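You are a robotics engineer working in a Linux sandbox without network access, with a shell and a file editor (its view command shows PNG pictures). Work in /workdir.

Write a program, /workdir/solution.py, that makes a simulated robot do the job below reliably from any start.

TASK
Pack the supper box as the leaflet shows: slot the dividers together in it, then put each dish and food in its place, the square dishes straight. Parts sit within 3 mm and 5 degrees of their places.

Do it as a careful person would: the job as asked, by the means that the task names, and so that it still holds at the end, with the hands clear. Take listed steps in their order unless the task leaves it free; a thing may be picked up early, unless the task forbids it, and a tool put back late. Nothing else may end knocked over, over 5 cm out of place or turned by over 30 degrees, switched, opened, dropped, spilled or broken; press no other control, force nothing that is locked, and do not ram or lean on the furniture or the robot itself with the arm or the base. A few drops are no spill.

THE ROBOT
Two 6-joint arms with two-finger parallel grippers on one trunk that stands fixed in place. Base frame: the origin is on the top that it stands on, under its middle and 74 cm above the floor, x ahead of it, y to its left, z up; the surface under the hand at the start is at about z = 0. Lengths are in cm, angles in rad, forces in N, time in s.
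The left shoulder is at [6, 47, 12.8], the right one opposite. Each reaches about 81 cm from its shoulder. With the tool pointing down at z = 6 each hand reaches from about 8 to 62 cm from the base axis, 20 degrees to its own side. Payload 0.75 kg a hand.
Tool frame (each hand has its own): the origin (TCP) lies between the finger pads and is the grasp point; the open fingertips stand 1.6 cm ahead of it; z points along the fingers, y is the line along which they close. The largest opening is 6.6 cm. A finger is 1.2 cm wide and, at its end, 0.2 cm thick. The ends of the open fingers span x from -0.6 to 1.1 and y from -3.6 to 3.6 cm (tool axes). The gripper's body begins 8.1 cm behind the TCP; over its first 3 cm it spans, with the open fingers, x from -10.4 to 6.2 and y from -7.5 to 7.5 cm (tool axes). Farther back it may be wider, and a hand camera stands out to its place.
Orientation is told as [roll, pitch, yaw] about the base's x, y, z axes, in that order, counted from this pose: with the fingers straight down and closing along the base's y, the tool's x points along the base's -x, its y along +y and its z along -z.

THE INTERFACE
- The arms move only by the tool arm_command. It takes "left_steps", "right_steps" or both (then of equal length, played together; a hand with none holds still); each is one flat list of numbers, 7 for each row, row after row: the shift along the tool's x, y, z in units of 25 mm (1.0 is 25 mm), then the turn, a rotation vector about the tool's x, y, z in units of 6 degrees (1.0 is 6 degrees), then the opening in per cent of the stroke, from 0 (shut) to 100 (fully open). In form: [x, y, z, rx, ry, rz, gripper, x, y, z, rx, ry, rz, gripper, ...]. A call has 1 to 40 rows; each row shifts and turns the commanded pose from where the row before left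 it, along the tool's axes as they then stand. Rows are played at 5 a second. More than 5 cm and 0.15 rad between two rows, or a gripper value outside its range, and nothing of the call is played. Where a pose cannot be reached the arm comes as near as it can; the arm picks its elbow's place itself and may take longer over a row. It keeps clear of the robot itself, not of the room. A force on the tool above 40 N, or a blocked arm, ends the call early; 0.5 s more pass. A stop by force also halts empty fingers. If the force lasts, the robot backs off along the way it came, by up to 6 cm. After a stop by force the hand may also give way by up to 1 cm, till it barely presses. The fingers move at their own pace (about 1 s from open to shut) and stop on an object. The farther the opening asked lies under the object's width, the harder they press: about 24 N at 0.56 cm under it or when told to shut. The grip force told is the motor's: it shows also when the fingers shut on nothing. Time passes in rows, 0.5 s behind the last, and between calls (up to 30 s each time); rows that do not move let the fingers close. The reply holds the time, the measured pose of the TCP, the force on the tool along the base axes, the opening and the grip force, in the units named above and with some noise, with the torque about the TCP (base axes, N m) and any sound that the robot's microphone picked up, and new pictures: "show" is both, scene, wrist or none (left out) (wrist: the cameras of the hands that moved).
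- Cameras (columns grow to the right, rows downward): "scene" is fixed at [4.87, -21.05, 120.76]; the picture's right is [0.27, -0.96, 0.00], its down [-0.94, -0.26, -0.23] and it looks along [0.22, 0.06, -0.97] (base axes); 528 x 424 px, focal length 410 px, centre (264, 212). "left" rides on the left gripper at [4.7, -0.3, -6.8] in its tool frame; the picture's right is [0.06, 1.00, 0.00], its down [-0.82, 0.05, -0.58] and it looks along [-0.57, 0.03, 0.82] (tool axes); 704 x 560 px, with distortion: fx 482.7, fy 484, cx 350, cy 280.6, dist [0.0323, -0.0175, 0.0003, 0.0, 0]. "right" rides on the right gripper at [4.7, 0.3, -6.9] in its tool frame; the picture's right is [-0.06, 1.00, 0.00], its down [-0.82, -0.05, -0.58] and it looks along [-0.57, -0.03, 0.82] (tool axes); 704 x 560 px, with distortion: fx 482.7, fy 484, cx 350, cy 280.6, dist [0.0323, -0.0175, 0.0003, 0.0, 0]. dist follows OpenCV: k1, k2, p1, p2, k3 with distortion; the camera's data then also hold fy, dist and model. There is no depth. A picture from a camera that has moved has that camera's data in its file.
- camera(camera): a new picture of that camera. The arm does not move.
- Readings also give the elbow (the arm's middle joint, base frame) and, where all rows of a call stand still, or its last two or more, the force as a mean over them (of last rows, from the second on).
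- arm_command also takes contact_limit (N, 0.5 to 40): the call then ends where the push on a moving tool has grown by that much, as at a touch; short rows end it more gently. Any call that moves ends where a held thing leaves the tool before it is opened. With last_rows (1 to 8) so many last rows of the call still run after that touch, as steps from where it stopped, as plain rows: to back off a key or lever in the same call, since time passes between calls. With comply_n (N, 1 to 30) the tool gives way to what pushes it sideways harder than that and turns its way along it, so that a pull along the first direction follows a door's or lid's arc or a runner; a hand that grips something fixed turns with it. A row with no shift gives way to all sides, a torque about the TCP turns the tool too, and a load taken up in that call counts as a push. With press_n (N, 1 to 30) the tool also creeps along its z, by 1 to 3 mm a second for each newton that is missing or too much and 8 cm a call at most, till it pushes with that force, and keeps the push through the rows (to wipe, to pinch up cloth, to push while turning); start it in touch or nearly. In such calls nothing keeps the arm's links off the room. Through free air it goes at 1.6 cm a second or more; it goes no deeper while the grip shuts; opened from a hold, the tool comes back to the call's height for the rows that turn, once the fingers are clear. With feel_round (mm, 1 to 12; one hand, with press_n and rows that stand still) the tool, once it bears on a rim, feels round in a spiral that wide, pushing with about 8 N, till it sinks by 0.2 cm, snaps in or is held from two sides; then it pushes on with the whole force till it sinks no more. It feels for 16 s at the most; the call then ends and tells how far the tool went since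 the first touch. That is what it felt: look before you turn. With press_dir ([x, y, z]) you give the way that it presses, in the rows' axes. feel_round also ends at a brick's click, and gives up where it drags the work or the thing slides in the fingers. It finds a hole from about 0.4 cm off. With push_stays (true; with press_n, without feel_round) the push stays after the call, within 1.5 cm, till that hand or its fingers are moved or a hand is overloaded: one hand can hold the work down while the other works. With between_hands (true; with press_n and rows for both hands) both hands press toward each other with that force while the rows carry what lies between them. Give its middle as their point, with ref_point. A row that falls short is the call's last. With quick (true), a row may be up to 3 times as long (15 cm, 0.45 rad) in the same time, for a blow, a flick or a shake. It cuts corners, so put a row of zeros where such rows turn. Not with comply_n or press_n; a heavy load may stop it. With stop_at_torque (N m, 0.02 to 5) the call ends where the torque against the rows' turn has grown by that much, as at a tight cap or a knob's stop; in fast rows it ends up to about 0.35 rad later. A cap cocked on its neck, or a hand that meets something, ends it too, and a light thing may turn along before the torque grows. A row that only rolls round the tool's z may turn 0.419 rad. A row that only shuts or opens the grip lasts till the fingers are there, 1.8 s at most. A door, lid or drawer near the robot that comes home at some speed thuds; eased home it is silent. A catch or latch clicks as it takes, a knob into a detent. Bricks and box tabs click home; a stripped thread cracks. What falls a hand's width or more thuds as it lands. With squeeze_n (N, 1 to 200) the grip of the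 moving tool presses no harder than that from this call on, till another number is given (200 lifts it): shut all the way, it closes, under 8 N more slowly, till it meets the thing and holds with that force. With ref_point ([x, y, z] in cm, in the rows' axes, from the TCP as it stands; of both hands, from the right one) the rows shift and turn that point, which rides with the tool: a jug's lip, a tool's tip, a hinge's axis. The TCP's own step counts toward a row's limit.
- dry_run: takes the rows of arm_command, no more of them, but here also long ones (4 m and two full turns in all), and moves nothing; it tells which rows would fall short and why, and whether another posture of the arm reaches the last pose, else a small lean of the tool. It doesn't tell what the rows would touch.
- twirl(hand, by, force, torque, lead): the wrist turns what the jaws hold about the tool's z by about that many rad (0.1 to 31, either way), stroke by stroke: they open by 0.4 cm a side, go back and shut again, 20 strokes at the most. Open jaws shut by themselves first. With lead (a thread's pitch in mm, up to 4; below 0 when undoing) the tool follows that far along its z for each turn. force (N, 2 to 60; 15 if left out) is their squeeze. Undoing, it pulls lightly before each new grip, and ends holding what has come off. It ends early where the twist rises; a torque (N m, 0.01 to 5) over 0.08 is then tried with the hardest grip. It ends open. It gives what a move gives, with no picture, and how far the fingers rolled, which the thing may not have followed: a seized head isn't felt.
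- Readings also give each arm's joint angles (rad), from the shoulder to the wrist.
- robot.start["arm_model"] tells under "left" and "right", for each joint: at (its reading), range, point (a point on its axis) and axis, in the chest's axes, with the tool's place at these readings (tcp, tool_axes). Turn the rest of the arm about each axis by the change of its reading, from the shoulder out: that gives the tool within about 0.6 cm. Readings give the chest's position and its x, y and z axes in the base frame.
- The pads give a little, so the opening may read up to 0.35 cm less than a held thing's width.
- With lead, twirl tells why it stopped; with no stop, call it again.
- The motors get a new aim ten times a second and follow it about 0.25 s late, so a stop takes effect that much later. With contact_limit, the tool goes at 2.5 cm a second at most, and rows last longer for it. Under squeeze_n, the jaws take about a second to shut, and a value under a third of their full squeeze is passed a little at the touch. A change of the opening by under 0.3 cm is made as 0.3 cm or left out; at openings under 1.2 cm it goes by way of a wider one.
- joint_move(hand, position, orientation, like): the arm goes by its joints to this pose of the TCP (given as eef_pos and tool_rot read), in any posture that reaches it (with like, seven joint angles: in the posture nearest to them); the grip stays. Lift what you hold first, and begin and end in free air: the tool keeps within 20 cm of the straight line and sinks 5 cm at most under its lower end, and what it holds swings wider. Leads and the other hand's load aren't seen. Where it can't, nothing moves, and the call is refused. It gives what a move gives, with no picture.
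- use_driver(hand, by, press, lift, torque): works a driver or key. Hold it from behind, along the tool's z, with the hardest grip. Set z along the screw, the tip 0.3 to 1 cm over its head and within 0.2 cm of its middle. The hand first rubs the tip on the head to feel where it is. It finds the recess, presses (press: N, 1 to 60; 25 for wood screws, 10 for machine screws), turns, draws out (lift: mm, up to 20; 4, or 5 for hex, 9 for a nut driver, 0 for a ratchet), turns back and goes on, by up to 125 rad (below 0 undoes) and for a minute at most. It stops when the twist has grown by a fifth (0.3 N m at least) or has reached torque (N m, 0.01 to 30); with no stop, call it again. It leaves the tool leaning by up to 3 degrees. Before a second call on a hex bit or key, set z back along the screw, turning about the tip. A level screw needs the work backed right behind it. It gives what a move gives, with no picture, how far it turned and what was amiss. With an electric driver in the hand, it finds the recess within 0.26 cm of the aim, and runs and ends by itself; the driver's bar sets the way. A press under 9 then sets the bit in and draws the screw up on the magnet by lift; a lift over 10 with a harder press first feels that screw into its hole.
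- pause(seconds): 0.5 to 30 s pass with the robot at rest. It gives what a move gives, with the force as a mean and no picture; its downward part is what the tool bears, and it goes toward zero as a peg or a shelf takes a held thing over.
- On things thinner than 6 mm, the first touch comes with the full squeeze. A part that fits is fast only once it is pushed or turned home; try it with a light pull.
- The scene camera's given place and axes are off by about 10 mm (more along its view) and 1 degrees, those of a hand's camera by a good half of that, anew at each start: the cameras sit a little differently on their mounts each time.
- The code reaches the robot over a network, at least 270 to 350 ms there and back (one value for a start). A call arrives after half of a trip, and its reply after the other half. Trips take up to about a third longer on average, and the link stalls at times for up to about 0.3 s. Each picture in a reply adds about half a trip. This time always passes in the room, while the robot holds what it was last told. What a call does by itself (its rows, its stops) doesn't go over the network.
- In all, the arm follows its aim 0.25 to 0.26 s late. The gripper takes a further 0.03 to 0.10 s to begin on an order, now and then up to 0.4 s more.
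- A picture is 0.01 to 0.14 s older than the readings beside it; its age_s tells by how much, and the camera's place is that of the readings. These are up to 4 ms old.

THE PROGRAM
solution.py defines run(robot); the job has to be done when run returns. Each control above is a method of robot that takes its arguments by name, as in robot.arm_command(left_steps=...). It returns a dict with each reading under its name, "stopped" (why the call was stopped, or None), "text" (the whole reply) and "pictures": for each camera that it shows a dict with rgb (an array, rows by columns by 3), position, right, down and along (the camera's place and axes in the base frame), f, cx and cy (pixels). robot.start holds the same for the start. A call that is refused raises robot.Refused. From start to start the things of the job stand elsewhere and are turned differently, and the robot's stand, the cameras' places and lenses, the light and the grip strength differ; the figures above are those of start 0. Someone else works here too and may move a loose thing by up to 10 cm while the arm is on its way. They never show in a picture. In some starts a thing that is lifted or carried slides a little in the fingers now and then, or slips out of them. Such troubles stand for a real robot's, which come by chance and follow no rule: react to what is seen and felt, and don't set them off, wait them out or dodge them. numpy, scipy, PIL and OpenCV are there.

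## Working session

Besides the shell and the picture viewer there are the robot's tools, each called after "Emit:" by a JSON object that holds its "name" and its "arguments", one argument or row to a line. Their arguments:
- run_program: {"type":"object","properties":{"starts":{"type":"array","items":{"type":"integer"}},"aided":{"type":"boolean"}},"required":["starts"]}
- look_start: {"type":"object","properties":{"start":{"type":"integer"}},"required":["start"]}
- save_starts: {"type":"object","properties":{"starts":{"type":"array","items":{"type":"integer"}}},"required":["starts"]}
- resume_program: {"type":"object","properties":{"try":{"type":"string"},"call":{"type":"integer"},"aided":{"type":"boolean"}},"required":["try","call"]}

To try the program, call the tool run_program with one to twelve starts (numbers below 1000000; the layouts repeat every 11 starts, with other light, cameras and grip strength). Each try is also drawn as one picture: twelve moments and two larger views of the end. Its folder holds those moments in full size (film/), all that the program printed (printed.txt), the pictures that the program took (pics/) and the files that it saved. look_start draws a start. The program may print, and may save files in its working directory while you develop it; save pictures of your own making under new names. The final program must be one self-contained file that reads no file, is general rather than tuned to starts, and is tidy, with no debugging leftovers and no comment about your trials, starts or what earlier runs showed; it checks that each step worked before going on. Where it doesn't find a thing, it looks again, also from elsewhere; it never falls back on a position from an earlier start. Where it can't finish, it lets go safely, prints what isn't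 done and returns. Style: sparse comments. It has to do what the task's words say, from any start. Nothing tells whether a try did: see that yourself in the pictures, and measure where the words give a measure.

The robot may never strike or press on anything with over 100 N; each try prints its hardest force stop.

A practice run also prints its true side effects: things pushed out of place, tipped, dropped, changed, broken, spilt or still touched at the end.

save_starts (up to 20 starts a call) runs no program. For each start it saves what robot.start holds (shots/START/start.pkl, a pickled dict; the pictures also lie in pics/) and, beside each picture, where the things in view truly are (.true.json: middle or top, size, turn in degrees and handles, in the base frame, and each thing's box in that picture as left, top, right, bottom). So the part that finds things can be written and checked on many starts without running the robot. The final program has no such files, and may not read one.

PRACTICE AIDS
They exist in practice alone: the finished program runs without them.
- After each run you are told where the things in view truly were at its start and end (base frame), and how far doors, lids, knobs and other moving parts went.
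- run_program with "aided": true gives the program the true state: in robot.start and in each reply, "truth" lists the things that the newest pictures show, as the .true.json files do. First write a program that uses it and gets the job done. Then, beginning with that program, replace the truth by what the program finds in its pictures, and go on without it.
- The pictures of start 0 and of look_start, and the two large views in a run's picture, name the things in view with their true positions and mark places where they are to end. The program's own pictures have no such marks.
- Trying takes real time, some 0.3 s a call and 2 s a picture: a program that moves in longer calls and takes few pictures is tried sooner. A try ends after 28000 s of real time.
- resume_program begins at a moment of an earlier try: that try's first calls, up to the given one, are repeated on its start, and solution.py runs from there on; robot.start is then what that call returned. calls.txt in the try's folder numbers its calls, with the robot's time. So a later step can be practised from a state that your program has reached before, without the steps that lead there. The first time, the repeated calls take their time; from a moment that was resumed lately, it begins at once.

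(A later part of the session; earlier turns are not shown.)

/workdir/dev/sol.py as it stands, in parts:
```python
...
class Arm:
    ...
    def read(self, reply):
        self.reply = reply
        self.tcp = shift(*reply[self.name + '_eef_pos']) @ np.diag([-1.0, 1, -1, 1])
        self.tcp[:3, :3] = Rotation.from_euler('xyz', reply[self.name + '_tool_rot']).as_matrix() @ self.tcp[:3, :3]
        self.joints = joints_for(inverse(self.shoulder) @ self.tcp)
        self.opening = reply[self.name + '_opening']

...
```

```bash
cd /workdir; for s in 56 59 60 61; do echo == $s; awk '/DROP/{f=1} f' runs/049_start$s/log.txt | grep -vE " (swing|anchor|settle|step|miss|trim) " | awk '{$2="";$3="";print}' | head -16 | cut -c1-170; done; python3 - <<'E'
import cv2,glob,numpy as np,os
rows=[]
for s in (56,59,60,61):
    T=open('runs/049_start%d/log.txt'%s).read().split('\n'); i=[k for k,l in enumerate(T) if ' DROP ' in l][0]
    n=[int(l.split()[0]) for l in T[i:] if ' examine ' in l][1]; t=[int(l.split()[0]) for l in T[i:] if ' take ' in l][0]
    rows.append(cv2.resize(np.hstack([cv2.imread('runs/049_start%d/ov/%03d_examine.jpg'%(s,n)),cv2.imread('runs/049_start%d/ov/%03d_take.jpg'%(s,t))]),None,fx=.68,fy=.68,interpolation=cv2.INTER_AREA))
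cv2.imwrite('w/a.jpg',np.vstack(rows))
E
```

```text
== 56
118   DROP <44.31 10.80 15.70 y44.1 t27.2>
119   PRINT Packing the short divider: dropped.
124   examine short divider 0.79 <35.20 10.61 6.19 y91.1 t0.6> TRUE d[-8.1 -5.65 -1.69] y-54.1 t89
128   examine short divider 0.59 <42.08 0.69 3.36 y91.1 t2.0> TRUE d[1.95 1.09 1.14] y-54.1 t89
132   examine short divider 0.60 <33.90 4.45 3.40 y90.3 t3.6> TRUE d[-1.9 -7.06 1.1 ] y-53.5 t89
136   examine short divider 0.72 <32.69 5.18 3.74 y90.2 t1.9> TRUE d[-2.6 -8.29 0.76] y-53.3 t89
136   choose short divider inf inf left 1.87 [0. 0. 0.] 0.60
136   PRINT Packing the short divider: the short divider is out of reach.
140   examine short divider 0.61 <33.29 0.91 6.24 y91.0 t2.2> TRUE d[ 1.55 -7.72 -1.74] y-54.0 t89
144   examine short divider 0.63 <33.41 -2.15 6.17 y90.8 t0.0> TRUE d[ 4.62 -7.63 -1.67] y-53.9 t89
149   examine short divider 0.39 <35.01 5.96 4.52 y90.6 t89.1> TRUE d[-3.41 -5.96 -0.02] y-53.5 t89
157   examine short divider 0.61 <44.31 -2.52 6.15 y90.8 t2.5> TRUE d[ 5.17 3.23 -1.65] y-53.8 t89
161   examine short divider 0.67 <42.80 -3.00 6.20 y91.0 t0.0> TRUE d[ 5.66 1.63 -1.7 ] y-54.0 t89
161   choose short divider 2.54 1.34 right 29.97 [0.35 0. 0.09] 0.60
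167   take short divider 0.43 1.00 <42.67 -2.98 6.15 y91.4 t1.0> [-0.01 0.08 -0.02 -0.02 0.01 0.01] TRUE d[ 5.7 1.51 -1.65] y-54.4 t89
170   gripped 0.00 0.60 [ 0.02 -0.02 0. -0. 0.01 0. ]
== 59
102   DROP <42.66 9.60 9.85 y-99.1 t0.9>
103   PRINT Packing the short divider: dropped.
108   examine short divider 1.00 <42.87 22.62 2.44 y87.1 t0.2> TRUE d[-1.71 4.62 -0.04] y0.8 t0
112   examine short divider 0.61 <39.44 17.94 6.03 y87.2 t8.2> TRUE d[ 3.14 1.42 -3.63] y0.7 t0
116   examine short divider 0.76 <45.57 11.99 0.91 y75.7 t89.9> TRUE d[-2.79 0.23 0.49] y3.2 t90
116   notches 0.17 0.17
120   examine short divider 0.88 <41.97 21.94 6.35 y87.1 t3.6> TRUE d[-0.99 3.75 -3.95] y0.8 t0
124   examine short divider 0.99 <37.61 19.43 6.18 y87.2 t2.5> TRUE d[ 1.74 -0.48 -3.78] y0.8 t0
128   examine short divider 0.83 <39.17 19.90 6.16 y87.2 t4.0> TRUE d[ 1.19 1.05 -3.76] y0.7 t0
128   choose short divider 2.59 8.51 left 40.22 [-0.45 0. 0.16] 0.60
133   take short divider 0.88 1.00 <38.77 19.92 6.17 y87.2 t3.4> [ 0. 0.4 -0.02 -0.01 -0. -0. ] TRUE d[ 1.19 0.65 -3.77] y0.7 t0
139   gripped 0.00 0.60 [-0.33 0.11 0.17 -0.01 -0.01 -0. ]
140   PRINT Packing the short divider: the short divider was not gripped well.
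145   examine short divider 0.43 <39.87 21.06 4.61 y87.2 t70.1> TRUE d[ 0.01 1.7 -2.21] y0.7 t0
145   notches 2.33 -1.50
149   examine short divider 1.00 <38.27 20.96 2.39 y-92.8 t0.3> TRUE d[-0.18 -0.11 0.01] y0.8 t0
== 60
14   DROP <37.71 15.77 5.73 y-106.9 t1.0>
15   PRINT Packing the long divider: dropped.
21   examine long divider 0.74 <36.22 16.23 1.85 y73.1 t90.1> TRUE d[ 0.02 0.47 -0.15] y0.5 t120
21   notches -0.17 5.33
21   choose long divider 11.35 17.49 left 50.15 [10.89 0.1 -0. ] 3.60
26   take long divider 0.40 1.00 <36.36 16.25 1.97 y72.9 t90.1> [ 0.06 -0.13 -0.13 -0. 0. 0. ] TRUE d[-0.04 0.6 -0.27] y0.7 t120
26   PRINT Packing the long divider: the long divider was not where it had been.
31   examine long divider 0.58 <35.40 16.36 2.10 y73.4 t1.0> TRUE d[ 0.14 -0.36 -0.4 ] y0.2 t120
31   choose long divider 3.57 7.19 left 29.73 [-0.35 0. 0.09] 0.60
36   take long divider 0.15 1.00 <35.83 16.23 2.11 y74.2 t1.0> [ 0. -0.45 0.01 0. 0. 0.01] TRUE d[ 0.14 0.09 -0.41] y-0.6 t120
36   PRINT Packing the long divider: the long divider was not where it had been.
41   examine long divider 0.69 <38.08 22.27 1.79 y72.9 t90.0> TRUE d[-6.29 0.47 -0.09] y0.6 t120
41   notches -0.83 -0.33
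45   examine long divider 0.53 <36.72 17.26 3.31 y73.0 t2.1> TRUE d[-1.1 0.64 -1.61] y0.5 t120
49   examine long divider 0.62 <35.91 16.21 1.95 y73.1 t2.8> TRUE d[ 0.13 0.18 -0.25] y0.5 t120
49   choose long divider 3.33 6.87 left 30.13 [0.35 0. 0.09] 0.60
== 61
110   DROP <27.25 -1.75 16.68 y-72.3 t16.5>
111   PRINT Packing the short divider: dropped.
117   examine short divider 0.53 <26.95 -16.03 6.20 y97.9 t3.5> TRUE d[15.56 -2.08 -1.6 ] y8.1 t15
121   examine short divider 0.60 <27.14 -5.84 4.69 y97.8 t90.0> TRUE d[ 5.55 -0.48 -0.09] y8.0 t15
121   notches 0.00 -1.33
125   examine short divider 0.78 <27.95 -1.77 0.30 y100.4 t90.0> TRUE d[1.66 0.8 4.3 ] y5.5 t15
125   notches 6.83 6.33
129   examine short divider 0.89 <32.96 -2.26 6.11 y97.9 t6.1> TRUE d[ 2.82 5.76 -1.51] y8.0 t15
133   examine short divider 0.69 <36.26 -9.83 3.51 y97.9 t0.7> TRUE d[10.78 8.01 1.09] y8.0 t15
137   examine short divider 0.76 <27.32 -9.55 6.22 y97.9 t1.3> TRUE d[ 9.21 -0.85 -1.62] y8.0 t15
141   examine short divider 0.79 <36.69 -8.62 6.20 y98.0 t0.4> TRUE d[ 9.63 8.6 -1.6 ] y8.0 t15
145   examine short divider 0.83 <28.35 -10.31 6.21 y97.9 t0.7> TRUE d[10.17 0.08 -1.61] y8.1 t15
150   examine short divider 0.93 <36.25 -11.28 3.37 y97.8 t1.2> TRUE d[12.14 7.84 1.23] y8.2 t15
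154   examine short divider 0.73 <28.04 -13.10 6.20 y98.2 t0.2> TRUE d[12.87 -0.64 -1.6 ] y7.8 t15
158   examine short divider 0.79 <36.33 -10.00 3.35 y98.1 t2.0> TRUE d[10.88 8.02 1.25] y7.9 t15
162   examine short divider 0.61 <35.71 -9.84 5.12 y97.8 t4.3> TRUE d[10.62 7.41 -0.52] y8.1 t15
```

View /workdir/w/a.jpg

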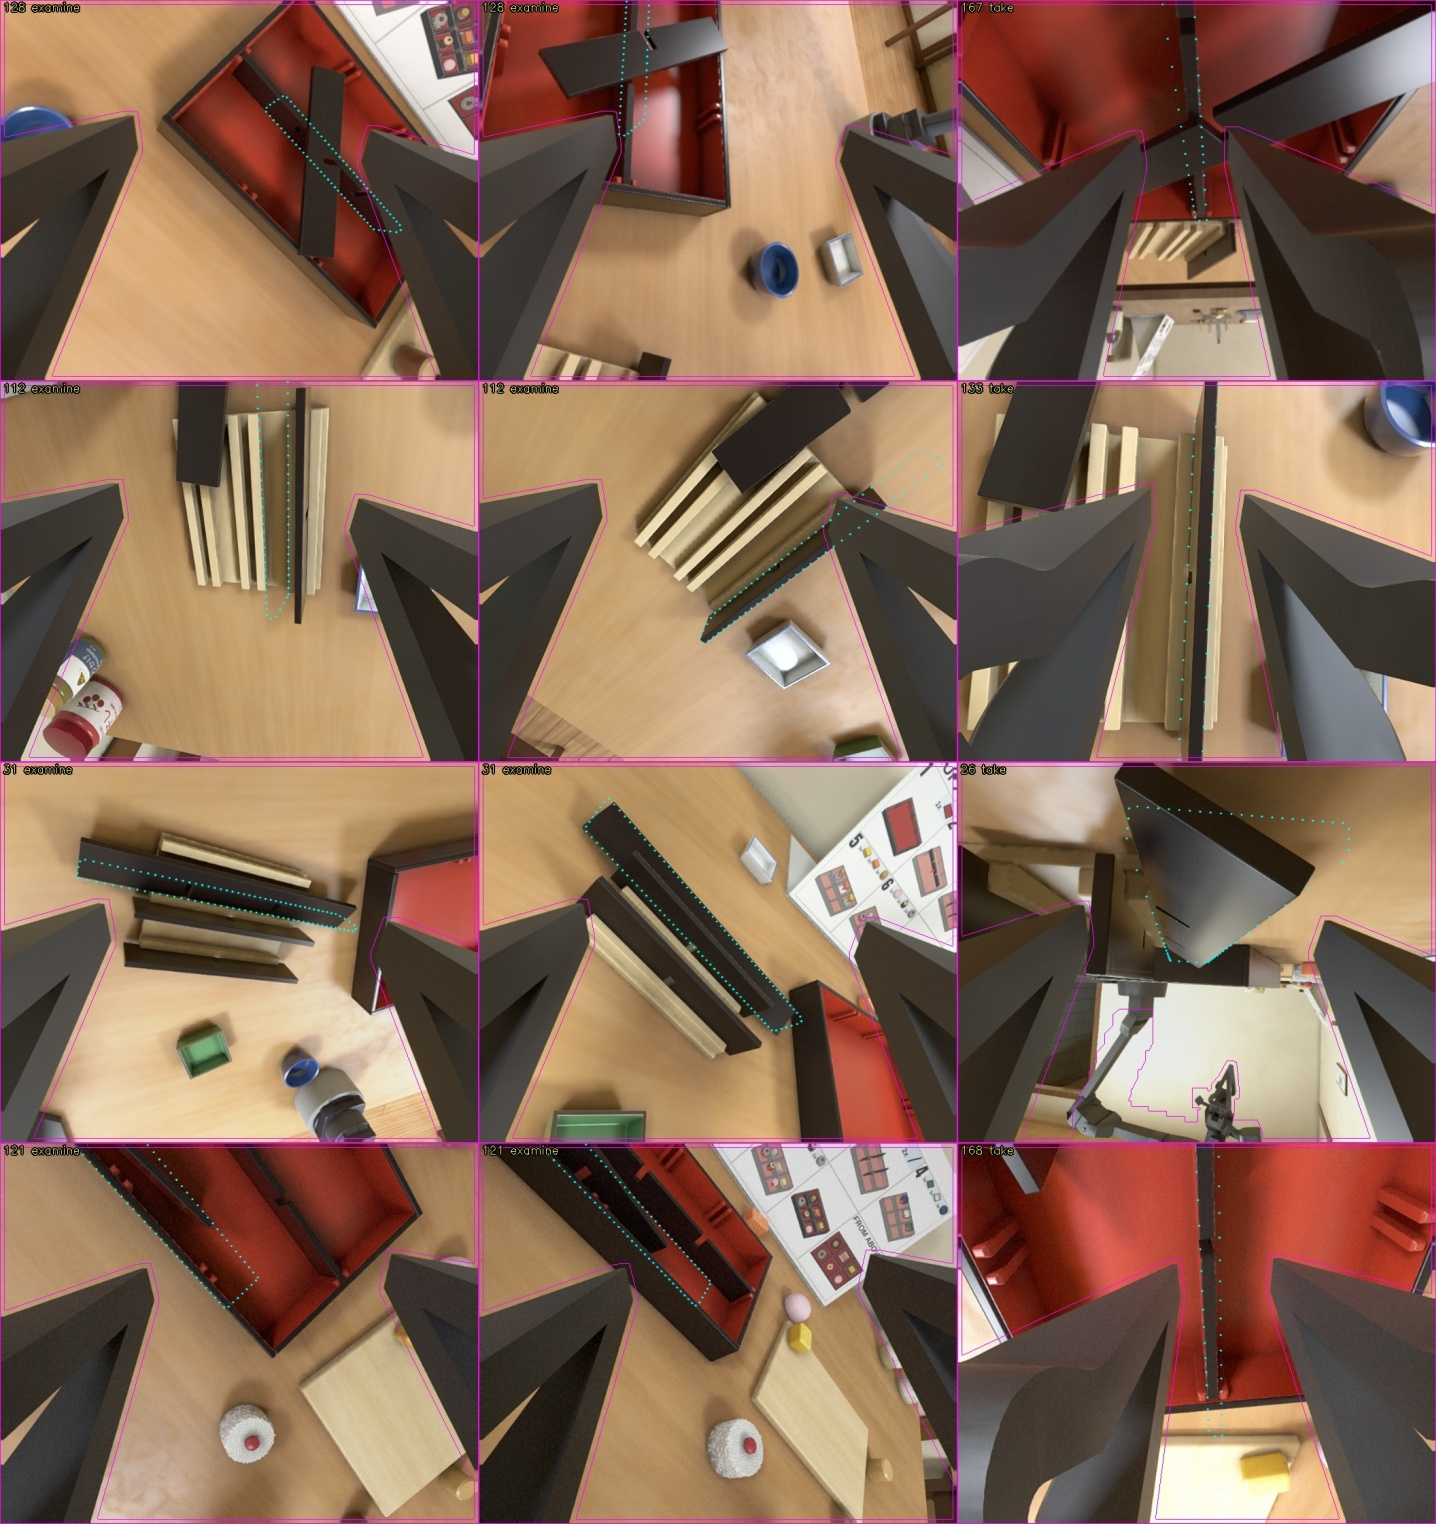

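```bash
cd /workdir; wc -l src/*.py; cat solution.py; cat src/10_geometry.py src/20_arm.py
```

```text
  143 src/10_geometry.py
  262 src/20_arm.py
  207 src/30_view.py
   99 src/40_box.py
  259 src/50_things.py
  186 src/60_motion.py
  287 src/70_job.py
  364 src/80_packer.py
   39 src/90_run.py
 1846 total
import sys; sys.path.insert(0,'/workdir/dev'); import harness, numpy as np
def run(robot):
    rng=np.random.default_rng(int(robot.start['pictures']['scene']['rgb'].sum())+1); which=int(rng.integers(2))
    def body(p):
        p.take_stock()
        for t in p.things[:which+1]: p.pack(t)
    harness.dropper(robot,which,int(rng.random()<.7),rng.uniform(.3,1))
    harness.stocked('039'); harness.go(robot,body=body,troubles=4,calls=480)
"""Packs the supper box: dividers, then dishes, then foods, as the leaflet shows.

Each arm first calibrates its joints and its camera on the rim of the box. Things are then
found by colour, located by fitting their outlines, and checked after they are put down.
Lengths are in cm, angles in rad, poses are 4 x 4 matrices; the table top is z = 0.
"""
import functools
import itertools
from dataclasses import dataclass, field

import cv2
import numpy as np
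from scipy.spatial.transform import Rotation

DEG = np.pi / 180
X, Y, Z = range(3)


class Trouble(Exception):
    """A step did not work out."""


# ---------------------------------------------------------------- geometry

def first(pair):
    return pair[0]


def shift(x=0.0, y=0.0, z=0.0):
    pose = np.eye(4)
    pose[:3, 3] = x, y, z
    return pose


def turn(axis, angle):
    """Rotation about a coordinate axis, for one angle or an array of them."""
    i, j = (axis + 1) % 3, (axis + 2) % 3
    pose = np.zeros(np.shape(angle) + (4, 4))
    pose[..., axis, axis] = pose[..., 3, 3] = 1
    pose[..., i, i] = pose[..., j, j] = np.cos(angle)
    pose[..., j, i] = np.sin(angle)
    pose[..., i, j] = -pose[..., j, i]
    return pose


def motion(step):
    """The pose of a shift and a rotation vector."""
    pose = shift(*step[:3])
    pose[:3, :3] = cv2.Rodrigues(np.array(step[3:], float))[0]
    return pose


def inverse(pose):
    return np.linalg.inv(pose)


def offset(start, end):
    """The shift and rotation vector that lead from start to end, in the axes of start."""
    step = inverse(start) @ end
    return np.r_[step[:3, 3], Rotation.from_matrix(step[:3, :3]).as_rotvec()]


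def moved(pose, points):
    return points @ np.swapaxes(pose[..., :3, :3], -1, -2) + pose[..., None, :3, 3]


def flat(x, y, yaw, z=0.0):
    return shift(x, y, z) @ turn(Z, yaw)


def heading(pose):
    return np.arctan2(pose[1, 0], pose[0, 0])


def level(pose):
    return flat(*pose[:2, 3], heading(pose))


def righted(pose):
    return flat(*pose[:2, 3], heading(pose), pose[2, 3])


def lean(pose):
    return np.arccos(np.clip(pose[2, 2], -1, 1))


def length(vectors):
    return np.linalg.norm(vectors, axis=-1)


def unit(vectors):
    return vectors / np.maximum(length(vectors), 1e-9)[..., None]


def grid(*axes):
    return np.array(list(itertools.product(*axes)), float)


def corners(size):
    return grid(*[(-s / 2, s / 2) for s in size])


def carried(pose, blocks):
    return [(pose @ at, half) for at, half in blocks]


def block(x, y, z, *half):
    """A box from its middle and three half sizes, or an upright cylinder from a radius and a half height."""
    return shift(x, y, z), np.array(half, float)


def distance_to(blocks, centres, radii=0.0):
    """The least distance of each set of balls from the blocks."""
    least = np.full(centres.shape[:-2], np.inf)
    for pose, half in blocks:
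        local = np.abs(moved(inverse(pose), centres))
        beyond = (local if len(half) == 3 else np.stack([length(local[..., :2]), local[..., 2]], -1)) - half
        least = np.minimum(least, (length(np.maximum(beyond, 0)) + np.minimum(beyond.max(-1), 0) - radii).min(-1))
    return least


def blocked(blocks, eyes, points):
    """For each eye and point, whether a block lies between them."""
    hit = np.zeros(np.broadcast_shapes(eyes.shape, points.shape)[:-1], bool)
    for pose, half in blocks:
        half = half if len(half) == 3 else half[[0, 0, 1]] * [0.9, 0.9, 1]
        start, end = moved(inverse(pose), eyes), moved(inverse(pose), points)
        times = (np.array([-half, half]).reshape(2, *[1] * hit.ndim, 3) - start) / (end - start + 1e-9)
        hit |= np.maximum(times.min(0).max(-1), 0) < np.minimum(times.max(0).min(-1), 0.99)
    return hit


def robust_fit(misses, start, spread, tolerance, rounds=5):
    """Gauss-Newton with Cauchy weights and a prior of the given widths about zero."""
    values = np.array(start, float)
    for _ in range(rounds):
        errors = misses(values)
        slopes = np.array([misses(values + step) - errors for step in np.diag(spread) * 1e-4]) * 1e4
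        weighted = slopes / (tolerance ** 2 + errors ** 2)
        values -= spread * np.linalg.solve(weighted @ slopes.T + np.eye(len(values)),
                                           weighted @ errors + values / spread)
    return values


# ---------------------------------------------------------------- arm

# The tool frame used here has its origin between the fingertips.
TIP = shift(0.36, 0, 1.55)
UPPER_ARM, FOREARM, WRIST = (5.96, 0, 30.0), 30.0, 19.97
JOINT_LOW = np.array([-2.9, -1.3, 0.6, -1.6, 0.25, -2.95])
JOINT_HIGH = np.array([2.9, 1.16, 2.75, 1.6, 2.1, 2.95])
SWING = np.array([0.5, 1.8, -2.0, 0.9, 0.9, 0.7]) * DEG
WIDEST_BAND = np.array([0.07, 1.5, 0.45, 0.1, 0.1, 0.05]) * DEG
STIFFNESS = np.array([200, 230, 230, 90, 115, 40]) * 100  # N cm per rad
ROW_UNITS = np.array([2.5] * 3 + [6 * DEG] * 3)
FULL_OPENING = 6.6
PARKED = np.array([0.0, -0.55, 2.0, 0.0, 1.45, 0.0])

# One finger as cross-sections: z, least and most x, inner and outer y from the pad.
FINGER = np.array([[0.0, -0.51, 0.5, 0.0, 0.17], [-5.2, -2.37, 1.52, 0.51, 2.47],
                   [-6.0, -2.7, 2.2, 0.58, 2.6], [-7.2, -3.15, 2.55, 0.65, 2.7]])
# Rail, camera, motor and bracket of the gripper as balls: x, y, z, radius.
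GRIPPER = np.array([(-0.4, y, -11.8, 2.6) for y in np.linspace(-5.8, 5.8, 5)]
                   + [(-0.4, y, -8.8, 2.2) for y in (-4.4, -2, 2, 4.4)]
                   + [(4.8, 0, -9.4, 1.4), (2.6, 0, -10.2, 1.2), (-8.2, 0, -14.6, 3.2), (-4.5, 0, -15.5, 2.2),
                      (-0.4, 0, -15.5, 3.4), (-0.4, 0, -19, 3.6), (-0.4, 0, -22, 4.2)])
# The robot keeps its hand, taken as wide open, out of these zones under the shoulder.
KEEP_OUT = [block(0, 0, -12.8, 11.3, 9.3), block(0, 0, -12.8, 6.2, 15)]


def links(joints):
    """Upper arm, forearm and TCP as seen from the shoulder."""
    q = np.moveaxis(joints, -1, 0)
    upper = turn(Z, q[0]) @ turn(Y, q[1])
    fore = upper @ shift(*UPPER_ARM) @ turn(Y, q[2])
    tcp = fore @ shift(z=FOREARM) @ turn(Z, q[3]) @ turn(Y, q[4]) @ turn(Z, q[5]) @ shift(z=WRIST)
    return upper, fore, tcp


def joints_for(tcp):
    wrist = tcp[..., :3, 3] - WRIST * tcp[..., :3, 2]
    upper, crook = np.hypot(UPPER_ARM[0], UPPER_ARM[2]), np.arctan2(UPPER_ARM[0], UPPER_ARM[2])
    bend = np.arccos(np.clip((length(wrist) ** 2 - upper ** 2 - FOREARM ** 2) / (2 * upper * FOREARM), -1, 1))
    waist = np.arctan2(wrist[..., 1], wrist[..., 0])
    shoulder = (np.arctan2(length(wrist[..., :2]), wrist[..., 2]) - crook
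                - np.arctan2(FOREARM * np.sin(bend), upper + FOREARM * np.cos(bend)))
    rest = turn(Y, -shoulder - bend - crook) @ turn(Z, -waist) @ tcp
    return np.stack([waist, shoulder, bend + crook, np.arctan2(rest[..., 1, 2], rest[..., 0, 2]),
                     np.arccos(np.clip(rest[..., 2, 2], -1, 1)), np.arctan2(rest[..., 2, 1], -rest[..., 2, 0])], -1)


def outreach(joints):
    """How far the wrist is from the waist's axis."""
    shoulder, elbow = joints[..., 1], joints[..., 2]
    return UPPER_ARM[0] * np.cos(shoulder) + UPPER_ARM[2] * np.sin(shoulder) + FOREARM * np.sin(shoulder + elbow)


def within_limits(joints):
    return ((joints > JOINT_LOW) & (joints < JOINT_HIGH)).all(-1) & (outreach(joints) > 8)


def paced(start, end, pace):
    """Joint positions on the way to end, one for each row of at most pace cm."""
    steps = np.diff(links(np.linspace(start, end, 21))[2], axis=0) * 20
    rows = max(length(steps[:, :3, 3]).max() / pace, length(steps[:, :3, :3].reshape(20, 9)).max() / 0.195)
    return list(np.linspace(start, end, int(rows) + 2)[1:])


def bearing(joints):
    """How far the aim must lead the joints for each newton with which the hand is to push down."""
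    return (links(joints)[2] - links(joints + 1e-5 * np.eye(6))[2])[:, 2, 3] / 1e-5 / STIFFNESS


def pointing(yaw, tilt=0.0):
    """Fingers down, then tipped about their closing axis toward the heading yaw."""
    return turn(Z, yaw) @ turn(Y, np.pi - tilt)


def finger_points(opening, sides, depths, across=2):
    x0, x1, y0, y1 = (np.interp(depths, -FINGER[:, 0], column) for column in FINGER.T[1:])
    return np.vstack([np.c_[x, side * (opening / 2 + y), -np.asarray(depths)]
                      for side in sides for x in np.linspace(x0, x1, across) for y in (y0, y1)])


def hand_balls(opening, fine=False):
    depths = np.r_[np.linspace(0, 4, 11), 5.2, 7.2] if fine else np.linspace(0, 7.2, 7)
    points = finger_points(opening, (1, -1), depths, 2 + fine)
    return np.vstack([points, GRIPPER[:, :3]]), np.r_[np.zeros(len(points)), GRIPPER[:, 3]]


def reserve(joints):
    points, radii = hand_balls(FULL_OPENING)
    return distance_to(KEEP_OUT, moved(links(joints)[2] @ TIP, points), radii)


class Arm:
    """One arm with its camera. Its joints have friction, so each is led beyond its goal."""

    def __init__(self, robot, name):
        self.robot, self.name = robot, name
        self.shoulder = shift(6, 47 if name == 'left' else -47, 12.8)
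        self.read(robot.start)
        picture = robot.start['pictures'][name]
        camera = shift(*picture['position'])
        camera[:3, :3] = Rotation.from_matrix(np.c_[picture['right'], picture['down'], picture['along']]).as_matrix()
        self.given_mount = inverse(self.tcp @ TIP) @ camera
        self.lens = np.array([[picture['f'], 0, picture['cx']], [0, picture['fy'], picture['cy']], [0, 0, 1]])
        self.size = picture['rgb'].shape[1::-1]
        self.undistortion = cv2.initUndistortRectifyMap(self.lens, np.array(picture['dist'], float), None,
                                                        self.lens, self.size, cv2.CV_32FC1)
        self.set_errors(np.zeros(18))
        self.aim, self.sag, self.band, self.way = self.tcp, np.zeros(6), np.zeros(6), np.zeros(6)
        self.jaws = self.opening
        self.held, self.hold, self.width = None, None, None
        self.gain = np.full(3, 1 / 150)

    def set_errors(self, errors):
        """Joint zeros, the stand and the camera mount, six numbers each."""
        self.errors = errors
        self.base = self.shoulder @ motion(errors[6:12])
        self.mount = motion(errors[12:]) @ self.given_mount

    def read(self, reply):
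        self.reply = reply
        self.tcp = shift(*reply[self.name + '_eef_pos']) @ np.diag([-1.0, 1, -1, 1])
        self.tcp[:3, :3] = Rotation.from_euler('xyz', reply[self.name + '_tool_rot']).as_matrix() @ self.tcp[:3, :3]
        self.joints = joints_for(inverse(self.shoulder) @ self.tcp)
        self.opening = reply[self.name + '_opening']

    def tool(self, joints=None):
        """Where the fingertips truly are at these readings."""
        return self.base @ links((self.joints if joints is None else joints) + self.errors[:6])[2] @ TIP

    def load(self):
        return self.tool() @ self.hold

    def solve(self, tool):
        return joints_for(inverse(self.base) @ tool @ inverse(TIP)) - self.errors[:6]

    def balls(self, joints=None):
        """Centres and radii of balls that cover the load, the hand, the forearm and the upper arm."""
        upper, fore, tcp = (self.base @ link
                            for link in links((self.joints if joints is None else joints) + self.errors[:6]))
        along, (hand, radii) = np.linspace(0.15, 1, 6)[:, None], hand_balls(self.opening)
        load = moved(self.hold, self.held.kind.hull) if self.held else np.zeros((0, 3))
        centres = np.concatenate([moved(tcp @ TIP, np.vstack([load, hand])),
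                                  moved(fore, along * [0, 0, FOREARM]), moved(upper, along * UPPER_ARM)], -2)
        return centres, np.r_[np.zeros(len(load)), radii, np.full(12, 4.5)]

    def play(self, aims, **options):
        """Sends joint aims as rows."""
        for k in range(0, len(aims), 40):
            aim, steps = self.aim, []
            for joints in aims[k:k + 40]:
                row = np.round(offset(aim, self.shoulder @ links(joints)[2]) / ROW_UNITS, 4)
                aim = aim @ motion(row * ROW_UNITS)
                steps += [*row.tolist(), round(float(np.clip(self.jaws / FULL_OPENING, 0, 1)) * 100, 1)]
            try:
                self.read(self.robot.arm_command(**{self.name + '_steps': steps}, **options))
            except self.robot.Refused as refusal:
                raise Trouble(f'a move of the {self.name} arm was refused ({refusal})') from refusal
            self.aim = aim
            if self.reply['stopped'] or 'out of reach' in self.reply['text']:
                self.aim, self.way = self.tcp, np.zeros(6)
                raise Trouble(f'the {self.name} arm was stopped ({self.reply["stopped"] or "out of reach"})')

    def aimed(self):
        return joints_for(inverse(self.shoulder) @ self.aim)

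    def follow(self, path, pace=3.5, learn=0.0):
        """Goes through the joint positions of path at pace cm a row."""
        aims, here = [self.aimed()], self.joints
        for goal in path:
            way = np.where(np.abs(goal - here) > 0.03 * DEG, np.sign(goal - here), self.way)
            lead = self.sag + way * self.band
            if (way != self.way).any():
                aims += paced(aims[-1], here + lead, 3.5)
            aims += paced(aims[-1], goal + lead, pace)
            here, self.way = goal, way
        self.play(aims[1:])
        self.sag = np.clip(self.sag + learn * (here - self.joints), -3 * DEG, 3 * DEG)

    def swing(self):
        """Moves the joints slowly to and fro, which shows the middle and the width of their dead bands here."""
        middle, leads = self.joints + self.sag, []
        for way in (1, -1):
            self.play(np.linspace(self.aimed(), middle + way * SWING, 8)[1:])
            leads.append(self.aimed() - self.joints)
        self.sag, self.way = np.mean(leads, 0), -np.sign(SWING)
        self.band = np.minimum(np.abs(leads[0] - leads[1]) / 2, WIDEST_BAND)
        note('swing', self.name, self.sag / DEG, self.band / DEG)

    def line(self, start, end):
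        step = offset(start, end)
        parts = int(max(length(step[:3]) / 1.5, length(step[3:]) / 0.1)) + 1
        return self.solve(np.array([start @ motion(step * k / parts) for k in range(1, parts + 1)]))

    def slide(self, *tools, pace=1.2, learn=0.7):
        """Goes through the tool poses on straight lines."""
        path = np.vstack([self.line(*pair) for pair in zip((self.tool(),) + tools, tools)])
        if np.abs(np.diff(np.vstack([self.joints, path]), axis=0)).max() > 0.6:
            raise Trouble(f'the {self.name} arm has no straight way')
        self.follow(path, pace, learn)

    def nudge(self, tool, tries=1):
        """Shifts the aim by what the hand lacks to tool, which leaves the friction in the joints as it is."""
        for _ in range(tries):
            step = (self.shoulder @ links(self.solve(tool))[2] - self.tcp)[:3, 3]
            if length(step) < 0.15:
                break
            rows = int(length(step) / 0.5) + 1
            aims = np.array([shift(*step * k / rows) @ self.aim for k in range(1, rows + 1)])
            self.play(joints_for(inverse(self.shoulder) @ aims))

    def trim(self, pose, hold, points, slack):
        """Brings the points of a thing at hold in the hand within slack of their places at pose, in free air.

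        The wrist moves in uneven steps, so this takes some tries. The shoulder, which sticks most, is left out."""
        def misses(joints):
            return ((moved(inverse(pose) @ self.tool(joints) @ hold, points) - points) / slack).reshape(*joints.shape[:-1], -1)

        ease = np.array([1, 0, 0.3, 1, 1, 1]) * 0.5 * DEG
        for k in range(30):
            errors = misses(self.joints)
            note('trim', k, errors.reshape(-1, 3) * slack)
            if np.abs(errors).max() < 1 + k / 40:
                return True
            slopes = (misses(self.joints + 0.01 * np.diag(ease)) - errors) * 100
            step = -0.6 * ease * np.linalg.solve(slopes @ slopes.T + np.eye(6), slopes @ errors)
            self.play([self.aimed() + step] * 2)
        return False

    def settle(self, pose, hold, points, slack, way=(0, 0, -1)):
        """Comes along a way until the points of a thing at hold in the hand are within slack of their places at pose."""
        tool = pose @ inverse(hold)
        for k in range(6):
            self.slide(shift(*np.multiply(way, -0.6)) @ tool, tool, pace=0.4, learn=0.6)
            miss = moved(inverse(pose) @ self.tool() @ hold, points) - points
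            note('settle', self.name, k, np.abs(miss).max(0))
            if (np.abs(miss) < np.multiply(slack, 1 + k / 6)).all():
                break

    def press(self, lowest, most):
        """Pushes straight down, with up to most newtons, till the fingertips are at lowest or sink no more."""
        start, force = self.tool(), 6
        while force <= most and self.tool()[2, 3] > lowest and self.reply[self.name + '_ft_force'][2] < 29:
            height = self.tool()[2, 3]
            joints = self.solve(shift(z=height - 0.25 - start[2, 3]) @ start)
            self.play(np.linspace(self.aimed(), joints + self.sag + force * bearing(joints), 4)[1:])
            force += 4 * (height - self.tool()[2, 3] < 0.15)
            note('press', force, (self.tool() - start)[:3, 3], self.reply[self.name + '_ft_force'])

    def relax(self):
        """Aims at the middle of the dead bands, where the joints neither push nor creep."""
        self.play(paced(self.aimed(), self.joints + self.sag, 0.5))
        self.way = np.zeros(6)

    def set_jaws(self, opening, squeeze=200):
        self.jaws = opening
        self.play([self.aimed()] * 2, squeeze_n=squeeze)

    def picture(self):
        self.play([self.aimed()], show='wrist')
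        return View(self, self.reply['pictures'][self.name]['rgb'])
```

```bash
cd /workdir; cat src/30_view.py src/40_box.py
```

```text
# ---------------------------------------------------------------- pictures

BRIGHTER, LESS_RED, REDDER = np.full(3, 1 / 3), np.array([-1.0, 1, 0]), np.array([0.7, 0, 0])
MAP_CELL = 0.5
MAP = np.dstack(np.meshgrid(np.arange(-3, 73, MAP_CELL), np.arange(-68, 58, MAP_CELL), [0]))


@functools.lru_cache(60)
def tint(view, colour):
    """How well each pixel fits a range of hue, saturation, value and chroma, from 0 to 1."""
    smooth = cv2.GaussianBlur(view.rgb * np.float32(view.arm.gain), (0, 0), 1.2)
    hue, saturation, value = cv2.split(cv2.cvtColor(smooth, cv2.COLOR_RGB2HSV))
    fit, channels = 1, ((hue + 60) % 360 - 60, saturation, value, saturation * value)
    for channel, (low, high), soft in zip(channels, colour, (3, 0.08, 0.2, 0.12)):
        fit = fit * np.clip(0.5 + np.minimum(channel - low, high - channel) / soft, 0, 1)
    return fit


def project(lens, points):
    return points[..., :2] / np.maximum(points[..., 2:], 0.3) * lens.diagonal()[:2] + lens[:2, 2]


def sample(image, pixels):
    if not pixels.size:
        return np.zeros(pixels.shape[:2] + image.shape[2:])
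    pixels = pixels.astype(np.float32)
    return cv2.remap(image, pixels[..., 0], pixels[..., 1], cv2.INTER_LINEAR, borderMode=cv2.BORDER_REPLICATE)


def fill(mask, pixels, value=1):
    cv2.fillConvexPoly(mask, cv2.convexHull(np.clip(np.round(pixels), -9999, 9999).astype(np.int32)), value)


def draw_fingers(mask, lens, tool, opening):
    """Marks the fingers of a gripper whose tool frame is given in the camera's frame."""
    for side, depths in itertools.product((1, -1), ((0, 5.2), (5.2, 7.2))):
        fill(mask, project(lens, moved(tool, finger_points(opening, [side], depths))))


def finger_mask(arm, opening, margin):
    mask = np.zeros(arm.size[::-1], np.uint8)
    draw_fingers(mask, arm.lens, inverse(arm.mount), opening)
    mask[[0, -1]] = mask[:, [0, -1]] = 1
    return cv2.dilate(mask, np.ones((2 * margin + 1,) * 2, np.uint8))


def marked(mask, pixels):
    column, row = np.moveaxis(np.clip(pixels, 0, np.array(mask.shape[::-1]) - 1).astype(int), -1, 0)
    return mask[row, column] > 0


def view_weight(rays):
    """Higher for rays to a camera that is near and overhead."""
    return 40 * np.maximum(rays[..., 2], 0) / (rays ** 2).sum(-1) * np.minimum(40 / length(rays), 1)


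def peak(values):
    """Where each row is highest, between its samples, and how high."""
    rows, best = np.arange(len(values)), values[:, 1:-1].argmax(1) + 1
    before, top, after = (values[rows, best + k] for k in (-1, 0, 1))
    return best + np.clip((before - after) / np.minimum(2 * (before - 2 * top + after), -1e-9), -0.5, 0.5), top


def strokes(segments, spacing):
    """Points and directions along segments (start, end, colour weights of the edge)."""
    points, tangents, weights = [], [], []
    for start, end, weight in segments:
        run = np.subtract(end, start)
        count = int(length(run) / spacing) + 1
        points.append(start + (np.arange(count)[:, None] + 0.5) / count * run)
        tangents.append(np.tile(unit(run), (count, 1)))
        weights.append(np.tile(weight, (count, 1)))
    return np.vstack(points), np.vstack(tangents), np.vstack(weights)


@dataclass
class Matches:
    """Points of a model and the edges found for them in a picture."""
    lens: np.ndarray
    points: np.ndarray
    pixels: np.ndarray
    normals: np.ndarray
    sought: int

    def misses(self, pose):
        return ((project(self.lens, moved(pose, self.points)) - self.pixels) * self.normals).sum(1)


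class View:
    """An undistorted picture of a hand camera."""

    def __init__(self, arm, rgb):
        self.arm, self.joints, self.opening, self.lens = arm, arm.joints, arm.opening, arm.lens
        self.rgb = cv2.remap(rgb, *arm.undistortion, cv2.INTER_CUBIC, borderMode=cv2.BORDER_REPLICATE)
        self.correction, self.mate = np.eye(4), None
        self.hide()

    @property
    def camera(self):
        return self.correction @ self.arm.tool(self.joints) @ self.arm.mount

    def hide(self, other=None):
        """Masks the camera's own fingers and, if the other arm is given, both arms; mate is that arm's joints."""
        self.hidden = finger_mask(self.arm, self.opening, 6)
        if other:
            back, mask = inverse(self.camera), np.zeros_like(self.hidden)
            draw_fingers(mask, self.lens, back @ other.tool(self.mate), other.opening)
            centres, radii = (np.concatenate([theirs, own[-12:]])
                              for theirs, own in zip(other.balls(self.mate), self.arm.balls(self.joints)))
            for centre, radius in zip(moved(back, centres), radii):
                if radius and centre[2] > radius:
                    fill(mask, project(self.lens, centre + corners([1.7 * radius] * 3)))
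            self.hidden |= cv2.dilate(mask, np.ones((9, 9), np.uint8))

    def cover(self, blocks):
        for pose, half in blocks:
            mask = np.zeros_like(self.hidden)
            fill(mask, self.pixels(moved(pose, corners(2 * half))))
            self.hidden |= cv2.dilate(mask, np.ones((5, 5), np.uint8))

    def pixels(self, points):
        return project(self.lens, moved(inverse(self.camera), points))

    def sees(self, points):
        return ~marked(self.hidden, self.pixels(points)) & (moved(inverse(self.camera), points)[..., 2] > 3)

    def weight(self, points):
        return view_weight(self.camera[:3, 3] - points)

    def from_above(self, image, height):
        """The image laid on a level plane, and where that plane is seen."""
        points = MAP + [0, 0, height]
        seen = self.sees(points)
        return sample(np.float32(image), self.pixels(points)) * seen, seen

    def match(self, pose, points, tangents, reach, strength, masked=True):
        """Seeks edges across the outline of a model whose pose is given in the camera's frame.

        strength rates the places on lines that run outward across it; an edge rates over 1."""
        pixels = project(self.lens, moved(pose, points))
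        along = unit(project(self.lens, moved(pose, points + 0.01 * tangents)) - pixels)
        normals = along[:, ::-1] * [1, -1]
        lines = pixels[:, None] + np.arange(-reach - 1.5, reach + 1.6, 0.5)[:, None] * normals[:, None]
        colours = np.mean([sample(self.rgb, lines + k * along[:, None]) for k in (-1.5, -0.5, 0.5, 1.5)], 0)
        rating = strength(lines, colours)
        sought = (moved(pose, points)[:, 2] > 2) & (pixels > 5).all(1) & (pixels < np.subtract(self.arm.size, 6)).all(1)
        if masked:
            rating[marked(self.hidden, lines[:, 2:-2])] = 0
            sought &= ~marked(self.hidden, pixels)
        place, top = peak(rating)
        good = sought & (top > 1)
        found = pixels + (place[:, None] / 2 - reach - 0.5) * normals
        return Matches(self.lens, points[good], found[good], normals[good], sought.sum())

    def match_segments(self, pose, segments, spacing, reach, blocks=(), masked=True):
        """Matches straight edges (start, end, the colour weights that rise across it)."""
        outline = strokes(segments, spacing)
        points, tangents, weights = (part[~blocked(blocks, inverse(pose)[None, :3, 3], outline[0])] for part in outline)

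        def strength(_, colours):
            signal = ((102 * (colours / 255) ** 2.2 if reach <= 6 else colours / 8) * weights[:, None]).sum(2)
            return signal[:, 4:] - signal[:, :-4]

        return self.match(pose, points, tangents, reach, strength, masked)


def refine(pose, spread, reaches, eyes, seek, play=0.0, frame=np.eye(4)):
    """Fits a pose to edges. eyes are (view, camera pose), spread the prior's widths along the axes of frame.

    Each camera may be off by play. Returns the pose, the share of the sought points that lie
    on an edge, and the matches."""
    spread = np.maximum(np.r_[spread, np.tile([play, play, 2 * play], len(eyes) * (play > 0))], 1e-5)
    backs, values = [inverse(camera) for _, camera in eyes], np.zeros(len(spread))
    centre = shift(*(pose - frame)[:3, 3]) @ frame
    attitude = inverse(centre) @ pose

    def seen(v):
        trial = centre @ motion(v[:6]) @ attitude
        return [shift(*v[6 + 3 * k:9 + 3 * k]) @ back @ trial for k, back in enumerate(backs)]

    def misses(v):
        return np.concatenate([m.misses(at) for m, at in zip(matches, seen(v))])

    for reach in reaches:
        matches = [seek(view, at, reach) for (view, _), at in zip(eyes, seen(values))]
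        values = robust_fit(misses, values, spread, max(reach / 4, 0.8), 4)
    share = (np.abs(misses(values)) < 1.4).sum() / max(sum(m.sought for m in matches), 20)
    return centre @ motion(values[:6]) @ attitude, share, matches


def rectangles(chart, size, rim, steps, count):
    """The level poses at which a rectangle is most filled, and its surround least, in a chart."""
    radius = int((length(np.array(size)) / 2 + rim) / MAP_CELL)
    points = np.dstack(np.meshgrid(*[np.arange(-radius, radius + 1) * MAP_CELL] * 2))
    scores = []
    for yaw in np.arange(steps) * np.pi / steps:
        beyond = (np.abs(points @ turn(Z, yaw)[:2, :2]) - np.array(size) / 2).max(2)
        inside, around = beyond < 0, (beyond > rim / 3) & (beyond < rim)
        kernel = np.float32(inside / inside.sum() - around / around.sum())
        scores.append(cv2.filter2D(np.float32(chart), -1, kernel, borderType=cv2.BORDER_CONSTANT))
    best, poses = np.max(scores, 0), []
    for _ in range(count):
        row, column = np.unravel_index(best.argmax(), best.shape)
        poses.append(flat(*MAP[row, column, :2], np.argmax([score[row, column] for score in scores]) * np.pi / steps))
        best[(np.abs(moved(inverse(poses[-1]), MAP)[..., :2]) < np.array(size) / 2 + rim).all(2)] = -9
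    return poses

# ---------------------------------------------------------------- box and calibration

BOX_INSIDE, BOX_HEIGHT, BOX_FLOOR, SLOT_TOP = (27.0, 18.0), 4.4, 0.6, 4.2
SLOT_DEPTH = SLOT_TOP - BOX_FLOOR
BOX_RIM = grid(np.linspace(-13.5, 13.5, 7), (-9, 9), [BOX_HEIGHT])
BOX_RIM = np.vstack([BOX_RIM, grid((-13.5, 13.5), np.linspace(-4.5, 4.5, 3), [BOX_HEIGHT])])
BOX_LINES = (grid(np.arange(-13, 14), (-9, 0, 9), [BOX_HEIGHT]),
             grid((-13.5, -4.6, 4.6, 13.5), np.arange(-8.5, 9), [BOX_HEIGHT]))
BOX_WALLS = [wall for way in (1, -1) for wall in (block(13.8 * way, 0, 2.2, 0.3, 9.6, 2.2),
                                                   block(0, 9.3 * way, 2.2, 14.1, 0.3, 2.2))]
BOX_TOPS = [(shift(z=2.15) @ at, half * [1, 1, 0.02]) for at, half in BOX_WALLS]
TABLE_COLOUR = np.array([1, 0.733, 0.48])
ERROR_SPREAD = np.r_[np.array([1, 1, 1, 3, 3, 3]) * DEG, [0.5] * 3, [0.5 * DEG] * 3, [0.6] * 3, [0.8 * DEG] * 3]


def match_box(view, pose, reach, blocks=(), divided=False):
    """The red-to-black edges of the rim and the dividers and, close up, the rim against the table."""
    eye, segments = inverse(pose)[:3, 3], []
    for side in range(4):
        spin = turn(Z, side * np.pi / 2)
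        far, wide = (13.51, 9.0) if side % 2 == 0 else (9.0, 13.51)
        out = spin[:3, 0] @ eye
        lines = [(far + 0.03, 4.38, LESS_RED) if out > far else (far, 4.29, LESS_RED)]
        if reach < 10 and out < far + 0.5:
            lines.append((far + 0.585, 4.38, BRIGHTER))
        if divided:
            lines += [(x - 0.3, SLOT_TOP, LESS_RED) for x in ((0,) if side % 2 else (-4.6, 4.6)) if out > x]
        segments += [(*moved(spin, np.array([[x, wide - 0.5, z], [x, 0.5 - wide, z]])), tone) for x, z, tone in lines]
    return view.match_segments(pose, segments, 0.6 if length(eye) > 22 else 0.3, reach, blocks)


def spot_box(views):
    chart = max((view.from_above(view.rgb[..., 0] > 2.0 * view.rgb[..., 1] + 10, BOX_HEIGHT)[0] for view in views),
                key=np.sum)
    return rectangles(chart, BOX_INSIDE, 3, 60, 1)[0] if chart.sum() > 500 else None


def match_fingers(view, pose, reach):
    segments = []
    for side in (1, -1):
        chain = (np.array([[-2.13, 0.45, -4.55], [-0.51, 0, 0], [0.5, 0, 0], [0.5, 0.168, 0], [1.0, 1.3, -2.55]])
                 + [0, view.opening / 2, 0]) * [1, side, 1]
        for start, end in (chain[0:2], chain[1:3], chain[3:5]):
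            start, end = start + 0.12 * unit(end - start), end + 0.12 * unit(start - end)
            segments.append((start, end, BRIGHTER) if side > 0 else (end, start, BRIGHTER))
    return view.match_segments(pose, segments, 0.1, reach, masked=False)


def measure_fingers(views):
    """Matches the outline of the open fingers in the mean of pictures with various backgrounds."""
    arm = views[0].arm
    blend = View(arm, views[0].rgb)
    blend.rgb, blend.opening = np.mean([view.rgb for view in views], 0, np.float32), views[0].opening
    pose, share, matches = refine(np.eye(4), ERROR_SPREAD[12:] * [1, 1, 1, 2, 2, 2], (70, 45, 25, 12, 6, 3, 3),
                                  [(blend, arm.given_mount)], match_fingers)
    if share < 0.6:
        raise Trouble(f'the {arm.name} camera does not show its fingers')
    arm.set_errors(np.r_[arm.errors[:12], offset(pose, np.eye(4))])
    return matches[0]


def adjust(arms, box, sightings, fingers):
    """Finds the arms' errors and the box's pose that explain all sightings (view, matches) of the rim."""
    spread = np.r_[np.tile(ERROR_SPREAD, len(arms)), 20, 20, 1]

    def misses(values):
        for arm, errors in zip(arms, values[:-3].reshape(-1, 18)):
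            arm.set_errors(errors)
        pose = box @ flat(*values[-3:])
        return np.concatenate([matches.misses(inverse(view.camera) @ pose) for view, matches in sightings]
                              + [fingers[arm].misses(inverse(arm.mount)) for arm in arms])

    values = np.concatenate([arm.errors for arm in arms] + [np.zeros(3)])
    for tolerance in (30, 6, 1.5):
        values = robust_fit(misses, values, spread, tolerance, 3)
    misses(values)
    return box @ flat(*values[-3:])


def sight_box(view, box):
    """Matches the rim in one picture without trusting the camera's pose."""
    spread, eyes = [4, 4, 4, 0.1, 0.1, 0.1], [(view, view.camera)]
    for fresh in (False, True):
        start = spot_box([view]) if fresh else box
        if start is not None:
            start = start @ turn(Z, np.pi * (start[:2, 0] @ box[:2, 0] < 0))
            _, share, matches = refine(start, spread, (45, 25, 12, 6, 3, 3), eyes, match_box)
            if share > 0.8 and len(matches[0].points) > 90:
                return view, matches[0]
    return None


def balance(views):
    """Sets a camera's colour gains so that the table has its usual colour."""
    points = grid(np.arange(5, 55, 2), np.arange(-55, 50, 2), [0])
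    colours = 1.0 + np.vstack([sample(view.rgb, view.pixels(points[view.sees(points)])[None])[0]
                               for view in views if view.sees(points).any()])
    views[0].arm.gain = TABLE_COLOUR / (np.median(colours[:, 1]) * np.median(colours / colours[:, 1:2], 0))
```

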